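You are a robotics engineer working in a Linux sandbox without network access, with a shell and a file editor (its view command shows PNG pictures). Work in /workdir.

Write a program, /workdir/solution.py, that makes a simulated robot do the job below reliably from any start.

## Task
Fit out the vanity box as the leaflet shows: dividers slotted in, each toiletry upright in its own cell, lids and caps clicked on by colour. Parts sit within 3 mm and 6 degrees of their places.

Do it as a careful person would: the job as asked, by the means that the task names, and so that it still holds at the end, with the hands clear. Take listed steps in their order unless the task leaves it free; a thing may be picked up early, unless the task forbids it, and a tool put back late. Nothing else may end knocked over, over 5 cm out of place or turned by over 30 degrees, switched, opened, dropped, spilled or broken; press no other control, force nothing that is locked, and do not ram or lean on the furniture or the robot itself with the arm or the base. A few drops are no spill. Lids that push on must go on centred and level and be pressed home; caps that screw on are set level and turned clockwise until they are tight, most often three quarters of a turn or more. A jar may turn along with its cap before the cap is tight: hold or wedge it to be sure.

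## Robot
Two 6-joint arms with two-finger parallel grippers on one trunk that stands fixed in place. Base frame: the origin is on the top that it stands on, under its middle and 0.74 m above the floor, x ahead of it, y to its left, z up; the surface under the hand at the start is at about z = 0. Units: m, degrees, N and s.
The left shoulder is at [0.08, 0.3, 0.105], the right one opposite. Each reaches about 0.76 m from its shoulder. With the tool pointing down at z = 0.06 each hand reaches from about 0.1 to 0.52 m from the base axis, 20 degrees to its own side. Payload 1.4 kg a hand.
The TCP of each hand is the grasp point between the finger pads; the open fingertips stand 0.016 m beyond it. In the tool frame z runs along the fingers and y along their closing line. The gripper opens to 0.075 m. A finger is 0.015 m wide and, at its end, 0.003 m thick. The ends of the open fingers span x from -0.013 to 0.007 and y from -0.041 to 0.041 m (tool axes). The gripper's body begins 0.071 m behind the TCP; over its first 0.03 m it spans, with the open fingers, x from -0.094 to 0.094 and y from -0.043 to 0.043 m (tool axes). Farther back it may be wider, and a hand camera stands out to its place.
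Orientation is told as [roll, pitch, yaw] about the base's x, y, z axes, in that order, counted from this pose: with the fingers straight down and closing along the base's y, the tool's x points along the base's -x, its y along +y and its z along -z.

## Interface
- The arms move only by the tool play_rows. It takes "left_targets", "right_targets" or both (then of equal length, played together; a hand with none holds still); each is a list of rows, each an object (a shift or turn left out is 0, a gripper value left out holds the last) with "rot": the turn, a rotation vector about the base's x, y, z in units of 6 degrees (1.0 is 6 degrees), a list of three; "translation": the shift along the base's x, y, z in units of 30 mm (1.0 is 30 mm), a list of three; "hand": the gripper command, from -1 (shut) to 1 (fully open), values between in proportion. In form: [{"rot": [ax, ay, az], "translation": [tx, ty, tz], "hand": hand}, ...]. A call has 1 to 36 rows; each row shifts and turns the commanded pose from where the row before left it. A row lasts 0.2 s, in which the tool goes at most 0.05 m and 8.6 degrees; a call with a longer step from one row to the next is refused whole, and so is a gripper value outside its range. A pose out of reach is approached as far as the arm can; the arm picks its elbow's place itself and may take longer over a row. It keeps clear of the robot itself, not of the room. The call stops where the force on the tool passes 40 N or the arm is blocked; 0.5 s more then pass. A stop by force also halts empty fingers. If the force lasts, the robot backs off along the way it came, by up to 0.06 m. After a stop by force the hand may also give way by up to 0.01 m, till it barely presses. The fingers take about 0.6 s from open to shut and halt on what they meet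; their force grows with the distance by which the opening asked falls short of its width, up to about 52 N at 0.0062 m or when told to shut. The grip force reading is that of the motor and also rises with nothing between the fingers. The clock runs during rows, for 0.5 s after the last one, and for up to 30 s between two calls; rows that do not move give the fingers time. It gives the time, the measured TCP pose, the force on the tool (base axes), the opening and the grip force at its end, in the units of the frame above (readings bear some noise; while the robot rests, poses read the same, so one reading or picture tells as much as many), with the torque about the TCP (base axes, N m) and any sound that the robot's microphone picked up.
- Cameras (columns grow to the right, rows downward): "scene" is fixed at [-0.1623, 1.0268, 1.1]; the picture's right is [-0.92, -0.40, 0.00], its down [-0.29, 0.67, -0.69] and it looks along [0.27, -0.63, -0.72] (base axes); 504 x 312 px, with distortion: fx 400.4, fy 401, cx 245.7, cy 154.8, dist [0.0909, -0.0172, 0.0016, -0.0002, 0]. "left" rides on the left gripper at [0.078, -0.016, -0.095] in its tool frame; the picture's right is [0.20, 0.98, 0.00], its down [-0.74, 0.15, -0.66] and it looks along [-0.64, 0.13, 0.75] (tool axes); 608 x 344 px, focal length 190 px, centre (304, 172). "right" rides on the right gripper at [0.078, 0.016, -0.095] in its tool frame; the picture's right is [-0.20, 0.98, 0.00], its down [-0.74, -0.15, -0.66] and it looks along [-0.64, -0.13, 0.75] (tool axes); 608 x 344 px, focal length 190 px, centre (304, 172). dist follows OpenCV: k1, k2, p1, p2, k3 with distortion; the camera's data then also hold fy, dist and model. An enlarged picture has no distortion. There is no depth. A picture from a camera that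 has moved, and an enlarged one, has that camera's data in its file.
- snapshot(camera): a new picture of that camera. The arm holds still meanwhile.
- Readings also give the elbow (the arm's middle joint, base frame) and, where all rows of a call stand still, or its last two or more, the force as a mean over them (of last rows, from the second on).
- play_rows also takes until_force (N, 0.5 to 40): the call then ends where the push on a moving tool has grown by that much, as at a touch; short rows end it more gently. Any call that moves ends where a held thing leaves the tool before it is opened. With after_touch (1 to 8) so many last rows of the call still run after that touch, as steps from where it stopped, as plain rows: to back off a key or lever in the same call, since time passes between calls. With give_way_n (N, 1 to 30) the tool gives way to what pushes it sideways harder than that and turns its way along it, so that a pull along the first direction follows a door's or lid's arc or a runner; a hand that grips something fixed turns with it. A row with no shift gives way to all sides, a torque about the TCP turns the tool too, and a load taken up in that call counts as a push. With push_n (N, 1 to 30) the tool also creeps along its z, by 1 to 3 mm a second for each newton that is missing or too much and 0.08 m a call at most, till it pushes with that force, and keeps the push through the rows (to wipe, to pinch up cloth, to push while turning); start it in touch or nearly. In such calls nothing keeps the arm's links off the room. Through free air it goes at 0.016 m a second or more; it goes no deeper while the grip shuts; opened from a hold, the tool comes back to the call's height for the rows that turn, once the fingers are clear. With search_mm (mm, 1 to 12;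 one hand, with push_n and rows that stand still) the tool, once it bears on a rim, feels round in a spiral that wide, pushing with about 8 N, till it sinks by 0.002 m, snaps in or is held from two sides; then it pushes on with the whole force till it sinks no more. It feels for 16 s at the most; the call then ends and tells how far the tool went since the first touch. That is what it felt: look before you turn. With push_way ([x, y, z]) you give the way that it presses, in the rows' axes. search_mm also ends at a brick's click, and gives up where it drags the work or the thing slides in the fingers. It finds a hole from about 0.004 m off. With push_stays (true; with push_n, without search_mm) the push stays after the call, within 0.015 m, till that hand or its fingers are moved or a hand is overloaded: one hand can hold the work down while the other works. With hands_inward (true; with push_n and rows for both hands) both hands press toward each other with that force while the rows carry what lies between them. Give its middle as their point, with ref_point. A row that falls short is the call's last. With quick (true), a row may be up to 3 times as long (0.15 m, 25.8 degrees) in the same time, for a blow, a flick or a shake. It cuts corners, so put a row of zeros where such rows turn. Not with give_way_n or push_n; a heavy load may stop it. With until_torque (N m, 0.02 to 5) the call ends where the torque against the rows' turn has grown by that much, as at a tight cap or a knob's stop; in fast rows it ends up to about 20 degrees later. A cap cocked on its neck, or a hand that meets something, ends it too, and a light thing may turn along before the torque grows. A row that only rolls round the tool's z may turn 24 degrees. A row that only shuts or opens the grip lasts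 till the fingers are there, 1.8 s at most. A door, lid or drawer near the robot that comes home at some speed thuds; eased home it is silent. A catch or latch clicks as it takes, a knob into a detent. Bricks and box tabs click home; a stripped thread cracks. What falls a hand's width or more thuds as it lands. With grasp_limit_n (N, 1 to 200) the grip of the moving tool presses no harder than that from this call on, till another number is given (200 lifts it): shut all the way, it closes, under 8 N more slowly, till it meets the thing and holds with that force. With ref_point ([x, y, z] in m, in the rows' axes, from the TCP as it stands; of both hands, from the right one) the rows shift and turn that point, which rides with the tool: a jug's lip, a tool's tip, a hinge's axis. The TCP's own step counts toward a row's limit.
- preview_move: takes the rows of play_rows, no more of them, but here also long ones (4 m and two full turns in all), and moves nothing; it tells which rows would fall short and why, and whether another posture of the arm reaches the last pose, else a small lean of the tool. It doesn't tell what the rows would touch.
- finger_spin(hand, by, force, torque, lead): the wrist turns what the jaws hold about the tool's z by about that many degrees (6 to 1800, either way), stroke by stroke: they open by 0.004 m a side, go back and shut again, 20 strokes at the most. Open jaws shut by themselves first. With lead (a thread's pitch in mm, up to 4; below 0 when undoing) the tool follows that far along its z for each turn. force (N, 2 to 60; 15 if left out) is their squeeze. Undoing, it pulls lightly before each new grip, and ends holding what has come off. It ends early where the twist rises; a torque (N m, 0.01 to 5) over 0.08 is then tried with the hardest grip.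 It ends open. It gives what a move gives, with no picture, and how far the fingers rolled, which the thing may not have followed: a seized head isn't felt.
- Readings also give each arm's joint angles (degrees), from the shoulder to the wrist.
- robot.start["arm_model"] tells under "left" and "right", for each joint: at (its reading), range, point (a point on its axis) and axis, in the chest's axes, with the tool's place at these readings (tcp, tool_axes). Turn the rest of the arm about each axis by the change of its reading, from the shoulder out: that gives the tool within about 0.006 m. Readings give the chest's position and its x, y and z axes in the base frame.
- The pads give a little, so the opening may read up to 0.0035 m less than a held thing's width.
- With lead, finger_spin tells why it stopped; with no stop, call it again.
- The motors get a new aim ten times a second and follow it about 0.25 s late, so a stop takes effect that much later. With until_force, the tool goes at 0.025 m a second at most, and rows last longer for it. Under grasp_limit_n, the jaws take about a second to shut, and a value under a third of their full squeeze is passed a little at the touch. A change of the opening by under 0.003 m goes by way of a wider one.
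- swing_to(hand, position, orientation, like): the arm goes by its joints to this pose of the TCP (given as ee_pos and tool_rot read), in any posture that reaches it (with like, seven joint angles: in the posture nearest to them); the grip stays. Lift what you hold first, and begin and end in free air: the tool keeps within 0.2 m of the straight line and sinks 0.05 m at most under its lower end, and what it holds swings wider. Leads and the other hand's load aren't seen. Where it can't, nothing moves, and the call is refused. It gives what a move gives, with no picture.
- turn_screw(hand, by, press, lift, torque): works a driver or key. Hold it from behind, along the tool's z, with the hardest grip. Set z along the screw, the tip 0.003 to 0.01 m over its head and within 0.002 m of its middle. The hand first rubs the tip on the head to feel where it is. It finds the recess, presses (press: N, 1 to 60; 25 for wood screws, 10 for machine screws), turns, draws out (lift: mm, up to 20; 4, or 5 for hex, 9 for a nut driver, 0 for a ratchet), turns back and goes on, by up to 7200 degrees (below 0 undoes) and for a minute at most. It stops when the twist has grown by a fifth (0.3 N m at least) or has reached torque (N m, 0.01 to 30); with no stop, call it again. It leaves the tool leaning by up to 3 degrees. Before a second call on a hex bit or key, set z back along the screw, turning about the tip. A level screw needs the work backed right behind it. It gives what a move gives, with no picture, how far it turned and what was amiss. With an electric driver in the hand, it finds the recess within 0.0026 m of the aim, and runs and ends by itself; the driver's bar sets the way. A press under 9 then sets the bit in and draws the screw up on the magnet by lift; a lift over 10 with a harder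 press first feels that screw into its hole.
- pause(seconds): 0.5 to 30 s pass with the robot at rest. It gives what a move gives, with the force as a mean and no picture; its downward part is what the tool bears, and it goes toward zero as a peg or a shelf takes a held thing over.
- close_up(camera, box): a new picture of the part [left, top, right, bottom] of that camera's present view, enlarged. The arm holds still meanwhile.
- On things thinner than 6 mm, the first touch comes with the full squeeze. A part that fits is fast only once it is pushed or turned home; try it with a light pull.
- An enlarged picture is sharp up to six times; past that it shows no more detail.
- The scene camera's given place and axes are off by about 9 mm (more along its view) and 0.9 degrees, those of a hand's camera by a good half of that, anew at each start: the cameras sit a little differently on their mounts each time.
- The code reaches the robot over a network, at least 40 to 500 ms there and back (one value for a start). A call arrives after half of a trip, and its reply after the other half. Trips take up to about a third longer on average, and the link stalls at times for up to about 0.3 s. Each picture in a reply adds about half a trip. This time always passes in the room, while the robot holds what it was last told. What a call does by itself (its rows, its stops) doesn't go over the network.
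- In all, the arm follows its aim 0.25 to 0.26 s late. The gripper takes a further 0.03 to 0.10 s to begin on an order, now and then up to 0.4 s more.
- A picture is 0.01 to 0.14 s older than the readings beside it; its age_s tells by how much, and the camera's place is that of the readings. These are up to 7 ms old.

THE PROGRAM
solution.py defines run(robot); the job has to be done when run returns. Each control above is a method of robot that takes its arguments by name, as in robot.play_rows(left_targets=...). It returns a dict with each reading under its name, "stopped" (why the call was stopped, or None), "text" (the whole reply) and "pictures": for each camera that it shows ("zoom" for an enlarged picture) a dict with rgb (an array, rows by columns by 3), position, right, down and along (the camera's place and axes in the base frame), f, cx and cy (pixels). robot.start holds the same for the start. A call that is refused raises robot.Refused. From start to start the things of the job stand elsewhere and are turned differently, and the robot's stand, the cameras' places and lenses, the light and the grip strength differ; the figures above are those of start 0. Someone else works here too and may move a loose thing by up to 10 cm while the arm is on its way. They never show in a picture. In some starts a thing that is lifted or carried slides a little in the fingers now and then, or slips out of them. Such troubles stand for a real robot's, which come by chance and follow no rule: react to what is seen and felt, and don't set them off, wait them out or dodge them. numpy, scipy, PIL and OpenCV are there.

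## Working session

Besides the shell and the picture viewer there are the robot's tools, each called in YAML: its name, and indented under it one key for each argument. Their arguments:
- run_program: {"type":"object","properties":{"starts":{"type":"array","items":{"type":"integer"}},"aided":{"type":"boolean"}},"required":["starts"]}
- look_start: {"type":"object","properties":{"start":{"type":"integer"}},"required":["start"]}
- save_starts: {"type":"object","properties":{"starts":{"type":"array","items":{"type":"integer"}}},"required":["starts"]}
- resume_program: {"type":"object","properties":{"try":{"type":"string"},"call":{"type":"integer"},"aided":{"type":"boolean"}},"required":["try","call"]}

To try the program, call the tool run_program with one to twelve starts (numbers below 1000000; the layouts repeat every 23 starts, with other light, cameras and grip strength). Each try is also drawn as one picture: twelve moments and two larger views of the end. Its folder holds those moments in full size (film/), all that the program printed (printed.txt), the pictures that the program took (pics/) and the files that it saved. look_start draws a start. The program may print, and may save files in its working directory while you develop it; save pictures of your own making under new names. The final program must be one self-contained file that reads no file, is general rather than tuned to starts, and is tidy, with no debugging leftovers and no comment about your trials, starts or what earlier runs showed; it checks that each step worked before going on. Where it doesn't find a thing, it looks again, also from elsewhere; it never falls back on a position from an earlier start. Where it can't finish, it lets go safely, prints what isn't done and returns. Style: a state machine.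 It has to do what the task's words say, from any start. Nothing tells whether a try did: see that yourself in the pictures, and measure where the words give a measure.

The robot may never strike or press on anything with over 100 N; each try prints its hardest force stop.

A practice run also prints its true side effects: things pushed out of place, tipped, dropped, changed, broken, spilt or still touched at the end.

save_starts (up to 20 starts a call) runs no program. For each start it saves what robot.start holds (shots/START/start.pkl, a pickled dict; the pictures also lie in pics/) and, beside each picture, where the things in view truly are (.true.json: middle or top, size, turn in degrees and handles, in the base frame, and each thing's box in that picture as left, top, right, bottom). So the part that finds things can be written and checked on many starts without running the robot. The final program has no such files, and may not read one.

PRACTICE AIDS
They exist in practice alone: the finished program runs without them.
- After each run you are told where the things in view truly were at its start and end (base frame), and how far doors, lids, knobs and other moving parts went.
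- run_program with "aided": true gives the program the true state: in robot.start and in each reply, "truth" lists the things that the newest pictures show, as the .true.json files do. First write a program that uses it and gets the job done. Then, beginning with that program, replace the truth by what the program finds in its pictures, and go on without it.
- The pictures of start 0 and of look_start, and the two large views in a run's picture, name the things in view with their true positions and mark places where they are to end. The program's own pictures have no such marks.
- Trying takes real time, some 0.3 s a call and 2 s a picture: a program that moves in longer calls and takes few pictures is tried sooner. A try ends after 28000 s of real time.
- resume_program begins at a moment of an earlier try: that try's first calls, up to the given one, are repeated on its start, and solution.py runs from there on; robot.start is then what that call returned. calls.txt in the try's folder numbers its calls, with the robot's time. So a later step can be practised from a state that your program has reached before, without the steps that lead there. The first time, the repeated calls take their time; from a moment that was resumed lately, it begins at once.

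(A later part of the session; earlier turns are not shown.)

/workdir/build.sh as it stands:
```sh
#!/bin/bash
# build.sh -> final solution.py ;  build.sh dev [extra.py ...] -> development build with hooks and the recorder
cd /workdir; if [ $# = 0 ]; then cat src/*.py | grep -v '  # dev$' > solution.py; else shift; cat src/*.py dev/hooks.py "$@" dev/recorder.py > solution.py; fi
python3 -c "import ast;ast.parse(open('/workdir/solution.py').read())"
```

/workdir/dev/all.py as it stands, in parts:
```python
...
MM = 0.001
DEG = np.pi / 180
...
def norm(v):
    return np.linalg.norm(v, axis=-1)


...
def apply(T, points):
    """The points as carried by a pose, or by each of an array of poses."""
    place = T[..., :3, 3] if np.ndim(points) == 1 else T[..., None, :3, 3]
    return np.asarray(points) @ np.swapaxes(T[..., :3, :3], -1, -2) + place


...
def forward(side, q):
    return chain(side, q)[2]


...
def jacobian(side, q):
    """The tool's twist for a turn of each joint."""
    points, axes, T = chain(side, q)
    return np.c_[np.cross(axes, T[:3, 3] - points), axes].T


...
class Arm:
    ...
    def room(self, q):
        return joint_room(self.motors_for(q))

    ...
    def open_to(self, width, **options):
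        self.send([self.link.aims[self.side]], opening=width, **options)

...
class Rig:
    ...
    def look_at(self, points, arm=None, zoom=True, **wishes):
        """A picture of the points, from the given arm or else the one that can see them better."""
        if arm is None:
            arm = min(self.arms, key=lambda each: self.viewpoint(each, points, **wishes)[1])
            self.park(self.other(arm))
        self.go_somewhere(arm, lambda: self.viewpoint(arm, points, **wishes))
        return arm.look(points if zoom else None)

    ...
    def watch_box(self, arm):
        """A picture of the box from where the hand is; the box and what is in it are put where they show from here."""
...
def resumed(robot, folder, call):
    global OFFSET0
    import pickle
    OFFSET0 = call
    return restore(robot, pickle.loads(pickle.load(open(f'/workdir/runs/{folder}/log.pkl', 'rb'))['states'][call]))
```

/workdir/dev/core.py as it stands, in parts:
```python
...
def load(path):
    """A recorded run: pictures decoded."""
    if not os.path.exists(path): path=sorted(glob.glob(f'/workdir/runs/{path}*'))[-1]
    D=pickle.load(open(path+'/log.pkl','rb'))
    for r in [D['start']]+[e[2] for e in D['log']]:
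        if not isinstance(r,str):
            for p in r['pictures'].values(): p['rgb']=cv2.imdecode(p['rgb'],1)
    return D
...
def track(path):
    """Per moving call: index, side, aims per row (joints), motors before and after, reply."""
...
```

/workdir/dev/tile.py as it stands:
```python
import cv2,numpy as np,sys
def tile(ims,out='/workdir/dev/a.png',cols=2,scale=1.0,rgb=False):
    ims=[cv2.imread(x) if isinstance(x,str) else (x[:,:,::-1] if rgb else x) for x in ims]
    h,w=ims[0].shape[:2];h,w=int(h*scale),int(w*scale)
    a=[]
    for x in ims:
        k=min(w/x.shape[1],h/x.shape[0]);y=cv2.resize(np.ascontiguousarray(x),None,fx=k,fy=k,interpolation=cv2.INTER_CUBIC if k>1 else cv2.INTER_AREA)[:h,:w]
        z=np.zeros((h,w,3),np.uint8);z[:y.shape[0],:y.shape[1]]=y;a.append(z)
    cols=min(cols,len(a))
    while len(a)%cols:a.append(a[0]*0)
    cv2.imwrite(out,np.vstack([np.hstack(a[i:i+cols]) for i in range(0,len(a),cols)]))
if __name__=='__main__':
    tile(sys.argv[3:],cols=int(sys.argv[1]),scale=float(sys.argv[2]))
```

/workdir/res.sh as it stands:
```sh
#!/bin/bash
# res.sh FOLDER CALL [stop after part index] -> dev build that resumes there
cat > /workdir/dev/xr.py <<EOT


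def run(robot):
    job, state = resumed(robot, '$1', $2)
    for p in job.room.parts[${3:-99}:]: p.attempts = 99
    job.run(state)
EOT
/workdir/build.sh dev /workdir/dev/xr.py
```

View /workdir/dev/a.png

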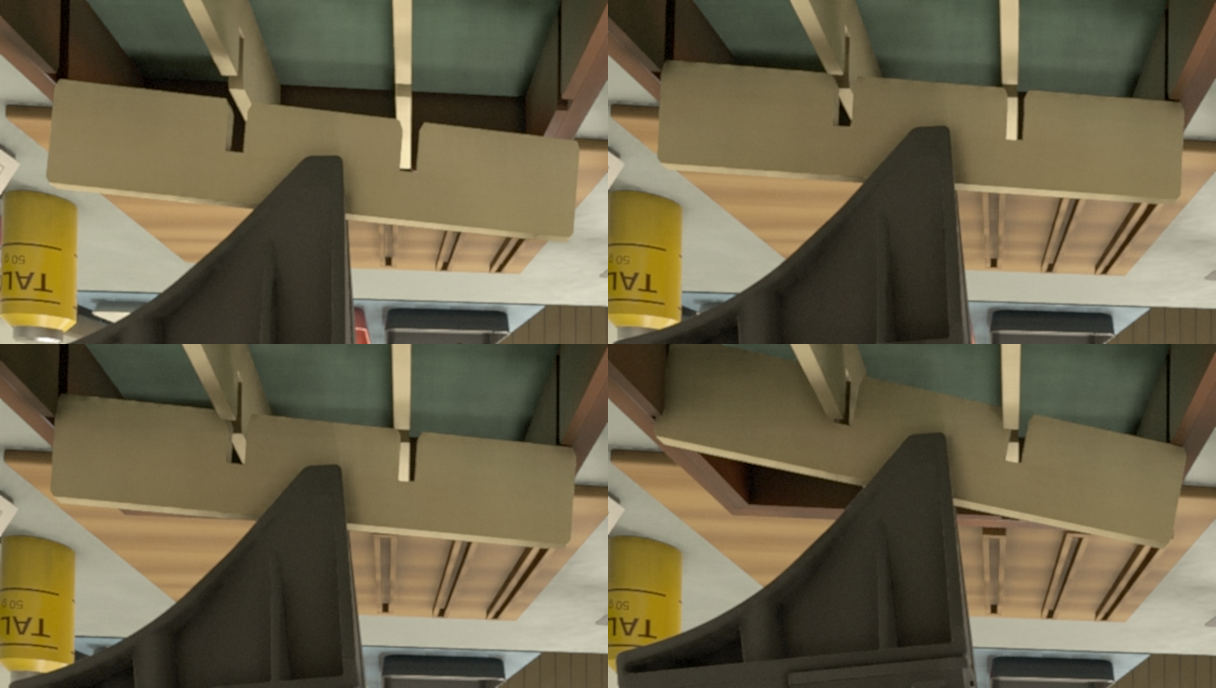

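```bash
cd /workdir
cat > dev/xr.py <<'EOF'


def run(robot):
    job, state = resumed(robot, '016_start13', 63)
    rig, box = job.rig, job.room.box
    arm = job.arms[0]; arm.open_to(0.07)
    rig.look_at(box.corners, arm); rig.watch_box(arm)
    for p, face, el in (((-31.5, 85, 44), -EY, 50), ((-31.5, 85, 44), -EY, 80), ((94, 28.5, 44), -EX, 55)):
        P = apply(box.T, np.array(p) * MM + 4 * MM * np.r_[np.eye(3), -np.eye(3)])
        s = rig.look_at(P, arm, distance=0.14, elevation=el, facing=[box.T[:3, :3] @ face] * (el < 70))
        print(s.f, norm(s.eye - P.mean(0)), apply(inv(box.T), s.eye) / MM)
EOF
./build.sh dev dev/xr.py
```

```text
(no output)
```

resume_program:
  try: "016_start13"
  call: 63

```text
start 13: the program ran to its end; ended at 232 s after 10 calls; force stops 0; side effects: none; picture: runs/020_start13/film.png
truly, at the start (base frame, m): vanity box middle [0.337, -0.043, 0.023], turned -88.0 degrees; long divider middle [0.213, 0.235, 0.025], turned -90.0 degrees; short divider middle [0.313, 0.235, 0.025], turned -90.0 degrees; long divider middle [0.263, 0.235, 0.025], turned -90.0 degrees; short divider middle [0.363, 0.235, 0.025], turned -90.0 degrees; rose water bottle middle [0.629, 0.281, 0.042], turned 177.0 degrees; hair oil bottle middle [0.471, 0.429, 0.047], turned -21.0 degrees; talc tin middle [0.561, 0.241, 0.051], turned 14.0 degrees; cotton bud tub middle [0.28, -0.19, 0.041], turned -168.0 degrees; sandal soap carton middle [0.431, -0.357, 0.041], turned -179.0 degrees; henna carton middle [0.61, -0.311, 0.038], turned 40.0 degrees; cold cream pot middle [0.272, -0.579, 0.028], turned 161.0 degrees; balm pot middle [0.112, 0.001, 0.028], turned -26.0 degrees; face clay pot middle [0.648, -0.423,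 0.028], turned -99.0 degrees; rose water cap middle [0.287, -0.463, 0.018], turned -39.0 degrees; hair oil cap middle [0.308, -0.339, 0.018], turned 129.0 degrees
truly, at the end (base frame, m): vanity box middle [0.337, -0.043, 0.023], turned -88.0 degrees; long divider middle [0.213, 0.235, 0.025], turned -90.0 degrees; short divider middle [0.313, 0.235, 0.025], turned -90.0 degrees; long divider middle [0.263, 0.235, 0.025], turned -90.0 degrees; short divider middle [0.363, 0.235, 0.025], turned -90.0 degrees; rose water bottle middle [0.629, 0.281, 0.042], turned 177.0 degrees; hair oil bottle middle [0.471, 0.429, 0.047], turned -21.0 degrees; talc tin middle [0.561, 0.241, 0.051], turned 14.0 degrees; cotton bud tub middle [0.28, -0.19, 0.041], turned -168.0 degrees; sandal soap carton middle [0.431, -0.357, 0.041], turned -179.0 degrees; henna carton middle [0.61, -0.311, 0.038], turned 40.0 degrees; cold cream pot middle [0.272, -0.579, 0.028], turned 161.0 degrees; balm pot middle [0.112, 0.001, 0.028], turned -26.0 degrees; face clay pot middle [0.648, -0.423, 0.028], turned -99.0 degrees; rose water cap middle [0.287, -0.463, 0.018], turned -39.0 degrees; hair oil cap middle [0.308, -0.339, 0.018], turned 129.0 degrees
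946.3 0.14034720704031675 [-41.31865743 -24.54813345 131.17877579]
946.3 0.15144919140791077 [-58.40753162  77.22876122 192.83699193]
946.6 0.12978624746975778 [3.19880066e-02 8.29121291e-01 1.29139916e+02]
calls 10 pics 5 real 31 cpu 1
```

```bash
cd /workdir/dev; rm -f a.png; python3 - <<'EOF'
from core import *
D=load('020_start13')
ims=[list(e[2]['pictures'].values())[0]['rgb'] for e in D['log'] if e[0]=='close_up'][-3:]
ims=[np.uint8(255*(i[:,104:504]/255)**0.55) for i in ims]
cv2.imwrite('a.png',np.hstack(ims)[...,::-1])
EOF
```

```text
(no output)
```

View /workdir/dev/a.png

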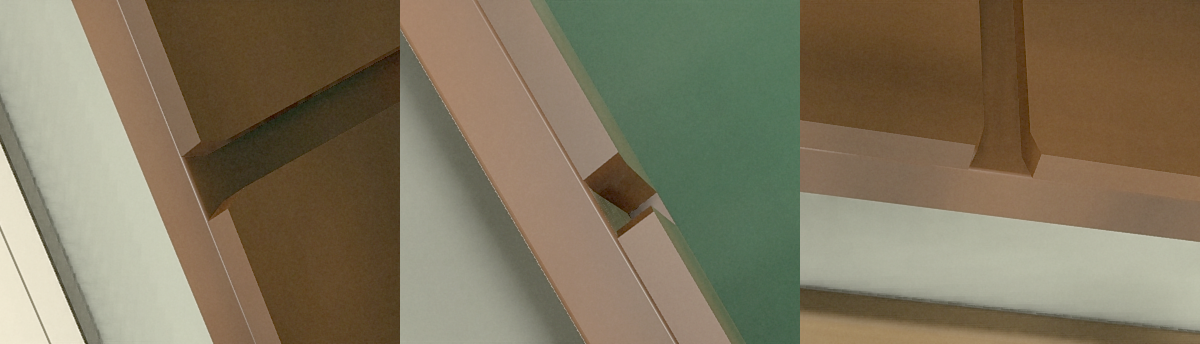

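```bash
cd /workdir; sed -n 37,126p src/c_solids.py; sed -n 145,195p src/c_solids.py; cat src/h_search.py
```

```text
class Blocks(Shape):
    """Convex solids, each given by its corners and its paint."""

    def __init__(self, solids):
        planes, edges = [], []
        for corners, _ in solids:
            hull = ConvexHull(corners)
            planes.append(np.unique(hull.equations.round(7), axis=0))
            for i, face in enumerate(hull.simplices):
                for k, j in enumerate(hull.neighbors[i]):
                    if j > i and hull.equations[i, :3] @ hull.equations[j, :3] < 0.98:
                        edges.append(hull.points[np.delete(face, k)])
        most = max(map(len, planes))
        self.planes = np.array([np.resize(p, (most, 4)) for p in planes])
        self.paints = np.array([PAINT[paint] for _, paint in solids])
        self.edges = np.array(edges)
        self.corners = np.vstack([corners for corners, _ in solids])

    def cast(self, eye, rays):
        """Depth, normal and paint where each ray first meets a solid."""
        count, most, _ = self.planes.shape
        normals = self.planes[..., :3]
        height = normals @ eye + self.planes[..., 3]
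        slope = (rays @ normals.reshape(-1, 3).T).reshape(-1, count, most)
        t = -height / np.where(np.abs(slope) < 1e-12, 1e-12, slope)
        inward = np.where(slope <= -1e-12, t, -np.inf)
        enter, leave = inward.max(2), np.where(slope > -1e-12, t, np.inf).min(2)
        enter = np.where((enter < leave) & (enter > 0), enter, np.inf)
        each, first = np.arange(len(rays)), enter.argmin(1)
        return enter[each, first], normals[first, inward[each, first].argmax(1)], self.paints[first]

    def lines(self, eye):
        return self.edges

    def distance(self, points):
        """How far the points lie outside, at least; below zero inside."""
        count, most, _ = self.planes.shape
        flat = self.planes.reshape(-1, 4)
        return (points @ flat[:, :3].T + flat[:, 3]).reshape(-1, count, most).max(2).min(1)


class Lathe(Shape):
    """A solid of revolution about z: a profile of (radius, height in mm, paint of the band from there on)."""

    def __init__(self, profile):
        self.nodes = np.array([node[:2] for node in profile], float) * MM
        self.paints = np.array([PAINT[node[2]] for node in profile[:-1]])
        (self.r0, self.z0), (self.dr, self.dz) = self.nodes[:-1].T, np.diff(self.nodes, axis=0).T
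        a = np.linspace(0, 2 * np.pi, 49)
        rings = np.array([np.c_[r * np.cos(a), r * np.sin(a), z + 0 * a] for r, z in self.nodes if r > 0])
        self.rings = np.stack([rings[:, :-1], rings[:, 1:]], 2).reshape(-1, 2, 3)
        self.corners = rings[:, :-1:3].reshape(-1, 3)
        self.outline = np.unique(ConvexHull(np.vstack([self.nodes, self.nodes * [-1, 1]])).equations, axis=0)

    def cast(self, eye, rays):
        flat = np.abs(self.dz) < 1e-9
        k = self.dr / np.where(flat, 1, self.dz)
        radius = self.r0 + k * (eye[2] - self.z0)
        dz = np.where(np.abs(rays[:, 2:]) < 1e-9, 1e-9, rays[:, 2:])
        a = (rays[:, :2] ** 2).sum(1, keepdims=True) - (k * dz) ** 2
        a = np.where(np.abs(a) < 1e-12, 1e-12, a)
        b = rays[:, :2] @ eye[:2, None] - radius * k * dz
        root = b * b - a * (eye[:2] @ eye[:2] - radius ** 2)
        wide = np.sqrt(np.maximum(root, 0))
        t = np.where(flat, (self.z0 - eye[2]) / dz, (-b - np.sign(self.dz) * wide) / a)
        x, y = eye[0] + t * rays[:, :1], eye[1] + t * rays[:, 1:2]
        along = np.where(flat, (np.hypot(x, y) - self.r0) / np.where(flat, self.dr, 1),
                         (eye[2] + t * dz - self.z0) / np.where(flat, 1, self.dz))
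        t = np.where((flat | (root > 0)) & (along >= 0) & (along <= 1) & (t > 0), t, np.inf)
        each, first = np.arange(len(rays)), t.argmin(1)
        out = unit(np.c_[x[each, first], y[each, first]])
        return t[each, first], unit(np.c_[out * self.dz[first, None], -self.dr[first]]), self.paints[first]

    def lines(self, eye):
        """The rings, and the lines along which the sight from the eye grazes the bands."""
        band = self.dz > 0.4 * MM
        r0, z0, dr, dz = self.r0[band], self.z0[band], self.dr[band], self.dz[band]
        cos = (r0 + dr / dz * (eye[2] - z0)) / max(np.hypot(*eye[:2]), 1e-9)
        lines = [self.rings]
        for sign in (-1, 1):
            a = heading(eye) + sign * np.arccos(np.clip(cos, -1, 1))
            ends = [np.c_[r * np.cos(a), r * np.sin(a), z] for r, z in ((r0, z0), (r0 + dr, z0 + dz))]
            lines.append(np.stack(ends, 1)[np.abs(cos) < 1])
        return np.vstack(lines)

    def distance(self, points):
        flat = np.c_[np.hypot(points[:, 0], points[:, 1]), points[:, 2]]
        return (flat @ self.outline[:, :2].T + self.outline[:, 2]).max(1)


def cuboid(x, y, z, paint):
    """A solid for Blocks from its ranges in mm."""
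    return np.array(list(itertools.product(x, y, z)), float) * MM, paint


UPRIGHT = (0, 0, 0)


class Thing:
    """A shape at a pose T, which is None while the thing is not found.

    cues are the paints that it is sought by. Each of its rests is a tilt, the play of that tilt and
    a roll about its own axis, in degrees.
    """

    def __init__(self, name, shape, T=None, paint=None):
        self.name, self.shape, self.T, self.paint = name, shape, T, paint
        self.middle, self.reach = np.mean(shape.bounds, 0), shape.reach
        self.cues, self.rests = [paint], [UPRIGHT]

    def at(self, T):
        return Thing(self.name, self.shape, T, self.paint)

    @property
    def centre(self):
        return apply(self.T, self.middle)

    @property
    def corners(self):
        return apply(self.T, self.shape.corners)

    def distance(self, points):
        return self.shape.distance((points - self.T[:3, 3]) @ self.T[:3, :3])


def cast(things, eye, rays):
    """For unit rays: the index of the thing first met (-1 for none), the depth, the normal and the paint."""
    which, depth = np.full(len(rays), -1), np.full(len(rays), np.inf)
    normal, paint = np.zeros((len(rays), 3)), np.full(len(rays), PAINT["any"])
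    for i, thing in enumerate(things):
        to = thing.centre - eye
        near = np.flatnonzero(to @ to - np.maximum(rays @ to, 0) ** 2 < thing.reach ** 2)
        if len(near):
            R = thing.T[:3, :3]
            t, n, p = thing.shape.cast((eye - thing.T[:3, 3]) @ R, rays[near] @ R)
            won = t < depth[near]
            near = near[won]
            which[near], depth[near], normal[near], paint[near] = i, t[won], n[won] @ R.T, p[won]
    return which, depth, normal, paint


# ---------------------------------------------------------------- finding things by their colours

class Evidence:
    """What a view says about where a thing may be, beside the things that are known already."""

    def __init__(self, view, known):
        self.view, self.maps = view, {}
        w, h = view.size // 4
        grid = np.stack(np.meshgrid(np.arange(w), np.arange(h)), -1).reshape(-1, 2) * 4 + 1.5
        _, depth, _, paints = cast(view.hiders + known, view.eye, view.rays(grid))
        self.depth, self.usual = np.minimum(depth, 9).reshape(h, w), np.zeros(view.rgb.shape[:2], np.float32)
        for paint in np.unique(paints):
            name = PAINT_NAMES[paint]
            where = cv2.dilate(np.uint8(paints == paint).reshape(h, w), np.ones((3, 3)))
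            where = cv2.resize(where, tuple(view.size), interpolation=cv2.INTER_NEAREST)
            self.usual = np.maximum(self.usual, where * (view.map(name) if PAINTS[name] else np.float32(0.6)))

    def news(self, paint):
        """How well each pixel suits a paint and not the known things."""
        if paint not in self.maps:
            self.maps[paint] = self.view.map(paint) * (1 - self.usual)
        return self.maps[paint]

    def pixels(self, uv):
        uv = np.clip(uv + 0.5, 0, self.view.size // 4 * 4 - 1).astype(int)
        return uv[..., 1], uv[..., 0]

    def weigh(self, thing, poses):
        """For each pose: the area that speaks for it less the area that speaks against it, and the area in sight.

        A thing should show its own paints, and they should end at its outline.
        """
        view, (points, normals, paints, area) = self.view, thing.shape.skin
        local = (inv(view.T) @ poses).astype(np.float32)
        X = apply(local, points.astype(np.float32))
        distance = np.sqrt(np.einsum("...i,...i", X, X))
        facing = -np.einsum("...i,...i", X, normals.astype(np.float32) @ local[:, :3, :3].transpose(0, 2, 1))
        uv = project(X, view.f, view.centre.astype(np.float32))
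        v, u = self.pixels(uv)
        shown = area * np.maximum(facing, 0) / distance * (view.inside(uv) & (self.depth[v // 4, u // 4] > distance - 6 * MM))
        worth = np.zeros(shown.shape, np.float32)
        for paint in np.unique(paints):
            name, at = PAINT_NAMES[paint], (v[:, paints == paint], u[:, paints == paint])
            like = view.map(name)[at] if PAINTS[name] else np.maximum(np.maximum(view.map("white")[at], view.map(thing.paint)[at]), 0.55)
            worth[:, paints == paint] = like * (2 - self.usual[at]) - 1
        ways = np.c_[np.cos(np.arange(10) * 36 * DEG), np.sin(np.arange(10) * 36 * DEG)].astype(np.float32)
        ring = np.take_along_axis(uv, (uv @ ways.T).argmax(1)[..., None], 1)
        ring = ring + ways * (2 + 4 * MM * view.f / distance.mean(1))[:, None, None]
        around = self.news(thing.paint)[self.pixels(np.concatenate([ring, (ring + np.roll(ring, 1, 1)) / 2], 1))]
        seen = shown.sum(1)
        return (shown * worth).sum(1) - 0.8 * around.mean(1) * seen, seen

    def votes(self, points, paints):
        """How well each point shows one of the paints, and whether it is in sight at all."""
        X = self.view.local(points)
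        uv = project(X, self.view.f, self.view.centre)
        v, u = self.pixels(uv)
        seen = self.view.inside(uv) & (self.depth[v // 4, u // 4] > norm(X) - 6 * MM)
        return np.max([self.news(paint)[v, u] for paint in paints], 0) * seen, seen


def weigh(evidence, thing, poses):
    """The merit of each pose in several views: about 1 at best, and small if little is in sight."""
    weight, seen = np.sum([each.weigh(thing, poses) for each in evidence], 0)
    return weight / (0.3 * seen + 0.7 * len(evidence) * len(thing.shape.skin[0]) * thing.shape.skin[3] / 4)


def tally(evidence, paints, xs, ys, heights):
    """For a grid of points: the votes of all the views for some paints, and how many views see each point."""
    grid = np.stack(np.meshgrid(xs, ys, heights, indexing="ij"), -1)
    return np.sum([each.votes(grid, paints) for each in evidence], 0)


def likely_places(evidence, thing, low, high, count):
    """For each of a thing's cues, the places within an area at which the views agree best in showing it."""
    pitch = max(8 * MM, thing.reach / 8)
    heights = np.linspace(12 * MM, max(12 * MM, thing.shape.bounds[1][2]), 1 + int(thing.shape.bounds[1][2] / (2 * pitch)))
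    xs, ys = (np.arange(a, b, pitch) for a, b in zip(low, high))
    places = []
    for cue in thing.cues:
        votes, seen = tally(evidence, [cue], xs, ys, heights)
        score = cv2.GaussianBlur((votes / (seen + 1)).max(2) ** 2, (0, 0), 0.25 * thing.reach / pitch)
        for _ in range(count):
            i, j = np.unravel_index(score.argmax(), score.shape)
            place = np.array([xs[i], ys[j]])
            if score[i, j] > 0.01 and all(norm(place - other) > 0.4 * thing.reach for other in places):
                places.append(place)
            score[np.hypot(xs[:, None] - xs[i], ys - ys[j]) < 0.02 + thing.reach] = 0
    return places


def grounded(thing, centres, R, ground):
    """Poses with the middle over the centres and the lowest corner at the height of the ground."""
    T = pose(np.c_[centres[:, :2], ground], R)
    T[:, :2, 3] -= (R @ thing.middle)[:, :2]
    T[:, 2, 3] -= (thing.shape.corners @ R[:, 2].T).min(0)
    return T


def search(evidence, thing, place, rest, rng, ground=(0.0, 0.0), turn=np.pi):
    """The merit and the best pose of a thing that rests in some way near a place; poses are drawn and bred."""
    tilt, play, roll = np.array(rest) * DEG
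    spread = 6 * MM + 0.3 * thing.reach
    drawn = rng.normal([*place, 0, np.mean(ground), tilt], [spread, spread, turn, np.ptp(ground), play], (300, 5))
    for shrink in (0.4, 0.25, 0.12, 0.06, 0):
        drawn[:, 3] = np.clip(drawn[:, 3], *ground)
        poses = grounded(thing, drawn, spin(2, drawn[:, 2]) @ spin(0, drawn[:, 4]) @ spin(2, roll), drawn[:, 3])
        merit = weigh(evidence, thing, poses)
        order = np.argsort(-merit)
        elite = drawn[order[:10]]
        step = shrink * np.array([spread, spread, min(turn, 0.9), 2 * np.ptp(ground), play])
        drawn = np.vstack([elite, np.repeat(elite, 9, 0) + rng.normal(0, step, (90, 5))])
    return merit[order[0]], poses[order[0]]
```

```bash
cd /workdir/dev; cat > j5.py <<'EOF'
from core import *
np.set_printoptions(precision=2,formatter={'float':lambda x:'%5.2f'%x})
for run in sys.argv[1:]:
  for i,side,A,a,b,rep in track(run):
    F=np.r_[rep[side+'_ft_force'],rep[side+'_wrist_torque']]
    if F[2]>7 and not rep['stopped']:
        tau=-jacobian(side,b).T@F
        print(i,'q',np.round(b/DEG).astype(int)[1:4],'lag',(A[-1]-b)/DEG,'tau',tau,'F',F[:3],'dz %.1f'%((forward(side,b)-forward(side,A[-1]))[2,3]/MM))
EOF
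python3 j5.py 016_start13 016_start20 | head -24
```

```text
170 q [34 73 66] lag [ 0.72  1.38  1.94 -2.26  1.51  0.71] tau [ 0.58  3.59  3.22  0.70  0.21 -0.07] F [ 4.30 -2.60  9.70] dz 18.6
172 q [33 75 65] lag [ 0.69  2.36  3.19 -3.92  1.47  0.62] tau [ 0.98  5.18  4.04  0.50  0.16 -0.07] F [ 4.30 -1.30 13.80] dz 30.8
74 q [  0 125  60] lag [-0.93  1.08  1.13 -2.50  0.71 -0.77] tau [-0.69  1.55  1.67 -0.37  0.44 -0.01] F [ 2.50 -2.40  8.50] dz 9.0
75 q [  0 125  60] lag [-0.91  1.24  1.31 -2.98  1.03 -0.05] tau [-0.88  1.78  2.45  0.03  0.56 -0.05] F [ 4.50 -1.60  9.30] dz 10.5
76 q [  0 125  60] lag [-0.63  1.34  1.47 -3.42  1.36  0.43] tau [-0.37  1.93  1.91 -0.68  0.28  0.14] F [ 1.00 -1.40 11.10] dz 11.7
77 q [  0 126  59] lag [-0.56  1.48  1.14 -1.98  1.43  0.30] tau [-0.43  2.05  2.75  0.23  0.38 -0.03] F [ 3.20  0.20  9.70] dz 9.9
104 q [  4 116  54] lag [-0.40  1.95  1.12 -1.19  0.54 -0.47] tau [-0.07  2.19  2.06  0.04  0.20 -0.02] F [-0.10 -0.20  8.30] dz 13.6
106 q [  4 116  53] lag [-0.47  3.01  2.95 -3.86  0.64 -0.48] tau [-0.09  4.67  4.61  0.14 -0.02  0.08] F [ 0.80 -0.40 18.20] dz 26.0
124 q [  7 118  60] lag [-0.39  1.97  0.46 -2.40  1.29  0.23] tau [-0.20  1.71  0.54 -1.18  0.19  0.24] F [-2.50 -2.50  8.60] dz 10.9
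125 q [  7 118  60] lag [-0.42  2.13  0.65 -2.86  1.49  0.10] tau [-0.20  1.69  0.19 -1.29  0.23  0.19] F [-3.50 -3.40  8.10] dz 12.4
126 q [  7 118  58] lag [-0.48  2.07  0.51 -1.35  1.25 -0.14] tau [ 0.06  1.42  0.30 -1.06  0.04  0.18] F [-2.90 -1.80  7.10] dz 10.7
153 q [ -8 127  52] lag [ 0.11  1.74  1.62 -1.84  1.05 -0.29] tau [ 0.15  2.46  2.47 -0.25  0.12 -0.06] F [-1.00  1.50 11.60] dz 13.3
155 q [ -8 127  52] lag [ 0.14  2.97  3.47 -4.55  1.03  0.49] tau [-0.03  4.29  4.34 -0.64  0.03 -0.00] F [-2.20  2.00 21.30] dz 25.4
191 q [ -2 120  55] lag [-0.18  1.54  2.66 -3.86  0.46  0.39] tau [ 0.15  2.88  3.06  0.04 -0.03  0.11] F [ 0.60  0.80 12.30] dz 17.6
193 q [ -2 121  54] lag [-0.17  2.86  3.99 -6.01  0.27  0.28] tau [-0.04  5.04  5.24 -0.21  0.39 -0.09] F [-0.20 -0.30 22.40] dz 28.4
216 q [  8 102  67] lag [-0.21  2.05  2.47 -3.44 -0.53 -0.42] tau [-0.03  3.45  3.81  0.54  0.27 -0.22] F [ 2.30 -2.20 12.70] dz 20.4
217 q [  8 102  67] lag [-0.30  2.14  2.32 -3.23 -0.69 -0.47] tau [ 0.04  3.00  1.75 -0.94  0.13 -0.06] F [-2.90  1.60 11.10] dz 20.1
218 q [  8 102  67] lag [-0.25  2.10  2.36 -3.08 -0.66 -0.40] tau [ 0.16  3.38  2.84 -0.29  0.12 -0.07] F [-0.20  0.50 12.50] dz 20.0
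219 q [  8 102  67] lag [-0.10  2.10  2.35 -2.99 -0.72 -0.16] tau [ 0.20  2.92  2.26 -0.42  0.02 -0.04] F [-0.70  1.00 10.80] dz 19.9
220 q [  8 102  67] lag [-0.17  2.06  2.40 -2.99 -0.71 -0.14] tau [ 0.23  3.01  2.08 -0.70  0.05  0.01] F [-1.40  1.70 11.30] dz 19.9
221 q [  8 103  67] lag [-0.24  2.17  2.29 -2.91 -0.78 -0.01] tau [ 0.16  3.33  3.09 -0.01  0.13 -0.04] F [ 0.80  0.00 12.30] dz 19.9
222 q [  7 103  66] lag [-0.12  2.17  2.25 -2.83 -0.68 -0.25] tau [-0.00  3.05  2.04 -0.71  0.14 -0.01] F [-2.10  1.20 11.20] dz 19.8
223 q [  8 103  66] lag [ 0.18  2.16  2.29 -2.85 -0.69 -0.03] tau [ 0.26  3.19  2.60 -0.31  0.00  0.00] F [-0.20  1.10 11.70] dz 19.9
225 q [  7 103  66] lag [ 0.20  2.86  3.44 -4.17 -0.82  0.10] tau [ 0.23  4.90  4.59  0.10  0.11 -0.13] F [ 1.10 -0.20 17.80] dz 28.1
```

```bash
cd /workdir; ls; wc -l src/*.py; cat build.sh; cat res.sh
```

```text
build.sh
dev
pics
res.sh
runs
shots
solution.py
src
start0
   116 src/a_geometry.py
    54 src/b_paints.py
   195 src/c_solids.py
   167 src/d_shapes.py
   215 src/e_view.py
    99 src/f_kinematics.py
   300 src/g_arm.py
   113 src/h_search.py
   192 src/i_paths.py
    91 src/j_calibration.py
   223 src/k_room.py
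   150 src/l_grasps.py
   131 src/m_rig.py
   338 src/n_job.py
  2384 total
#!/bin/bash
# build.sh -> final solution.py ;  build.sh dev [extra.py ...] -> development build with hooks and the recorder
cd /workdir; if [ $# = 0 ]; then cat src/*.py | grep -v '  # dev$' > solution.py; else shift; cat src/*.py dev/hooks.py "$@" dev/recorder.py > solution.py; fi
python3 -c "import ast;ast.parse(open('/workdir/solution.py').read())"
#!/bin/bash
# res.sh FOLDER CALL [stop after part index] -> dev build that resumes there
cat > /workdir/dev/xr.py <<EOT


def run(robot):
    job, state = resumed(robot, '$1', $2)
    for p in job.room.parts[${3:-99}:]: p.attempts = 99
    job.run(state)
EOT
/workdir/build.sh dev /workdir/dev/xr.py
```

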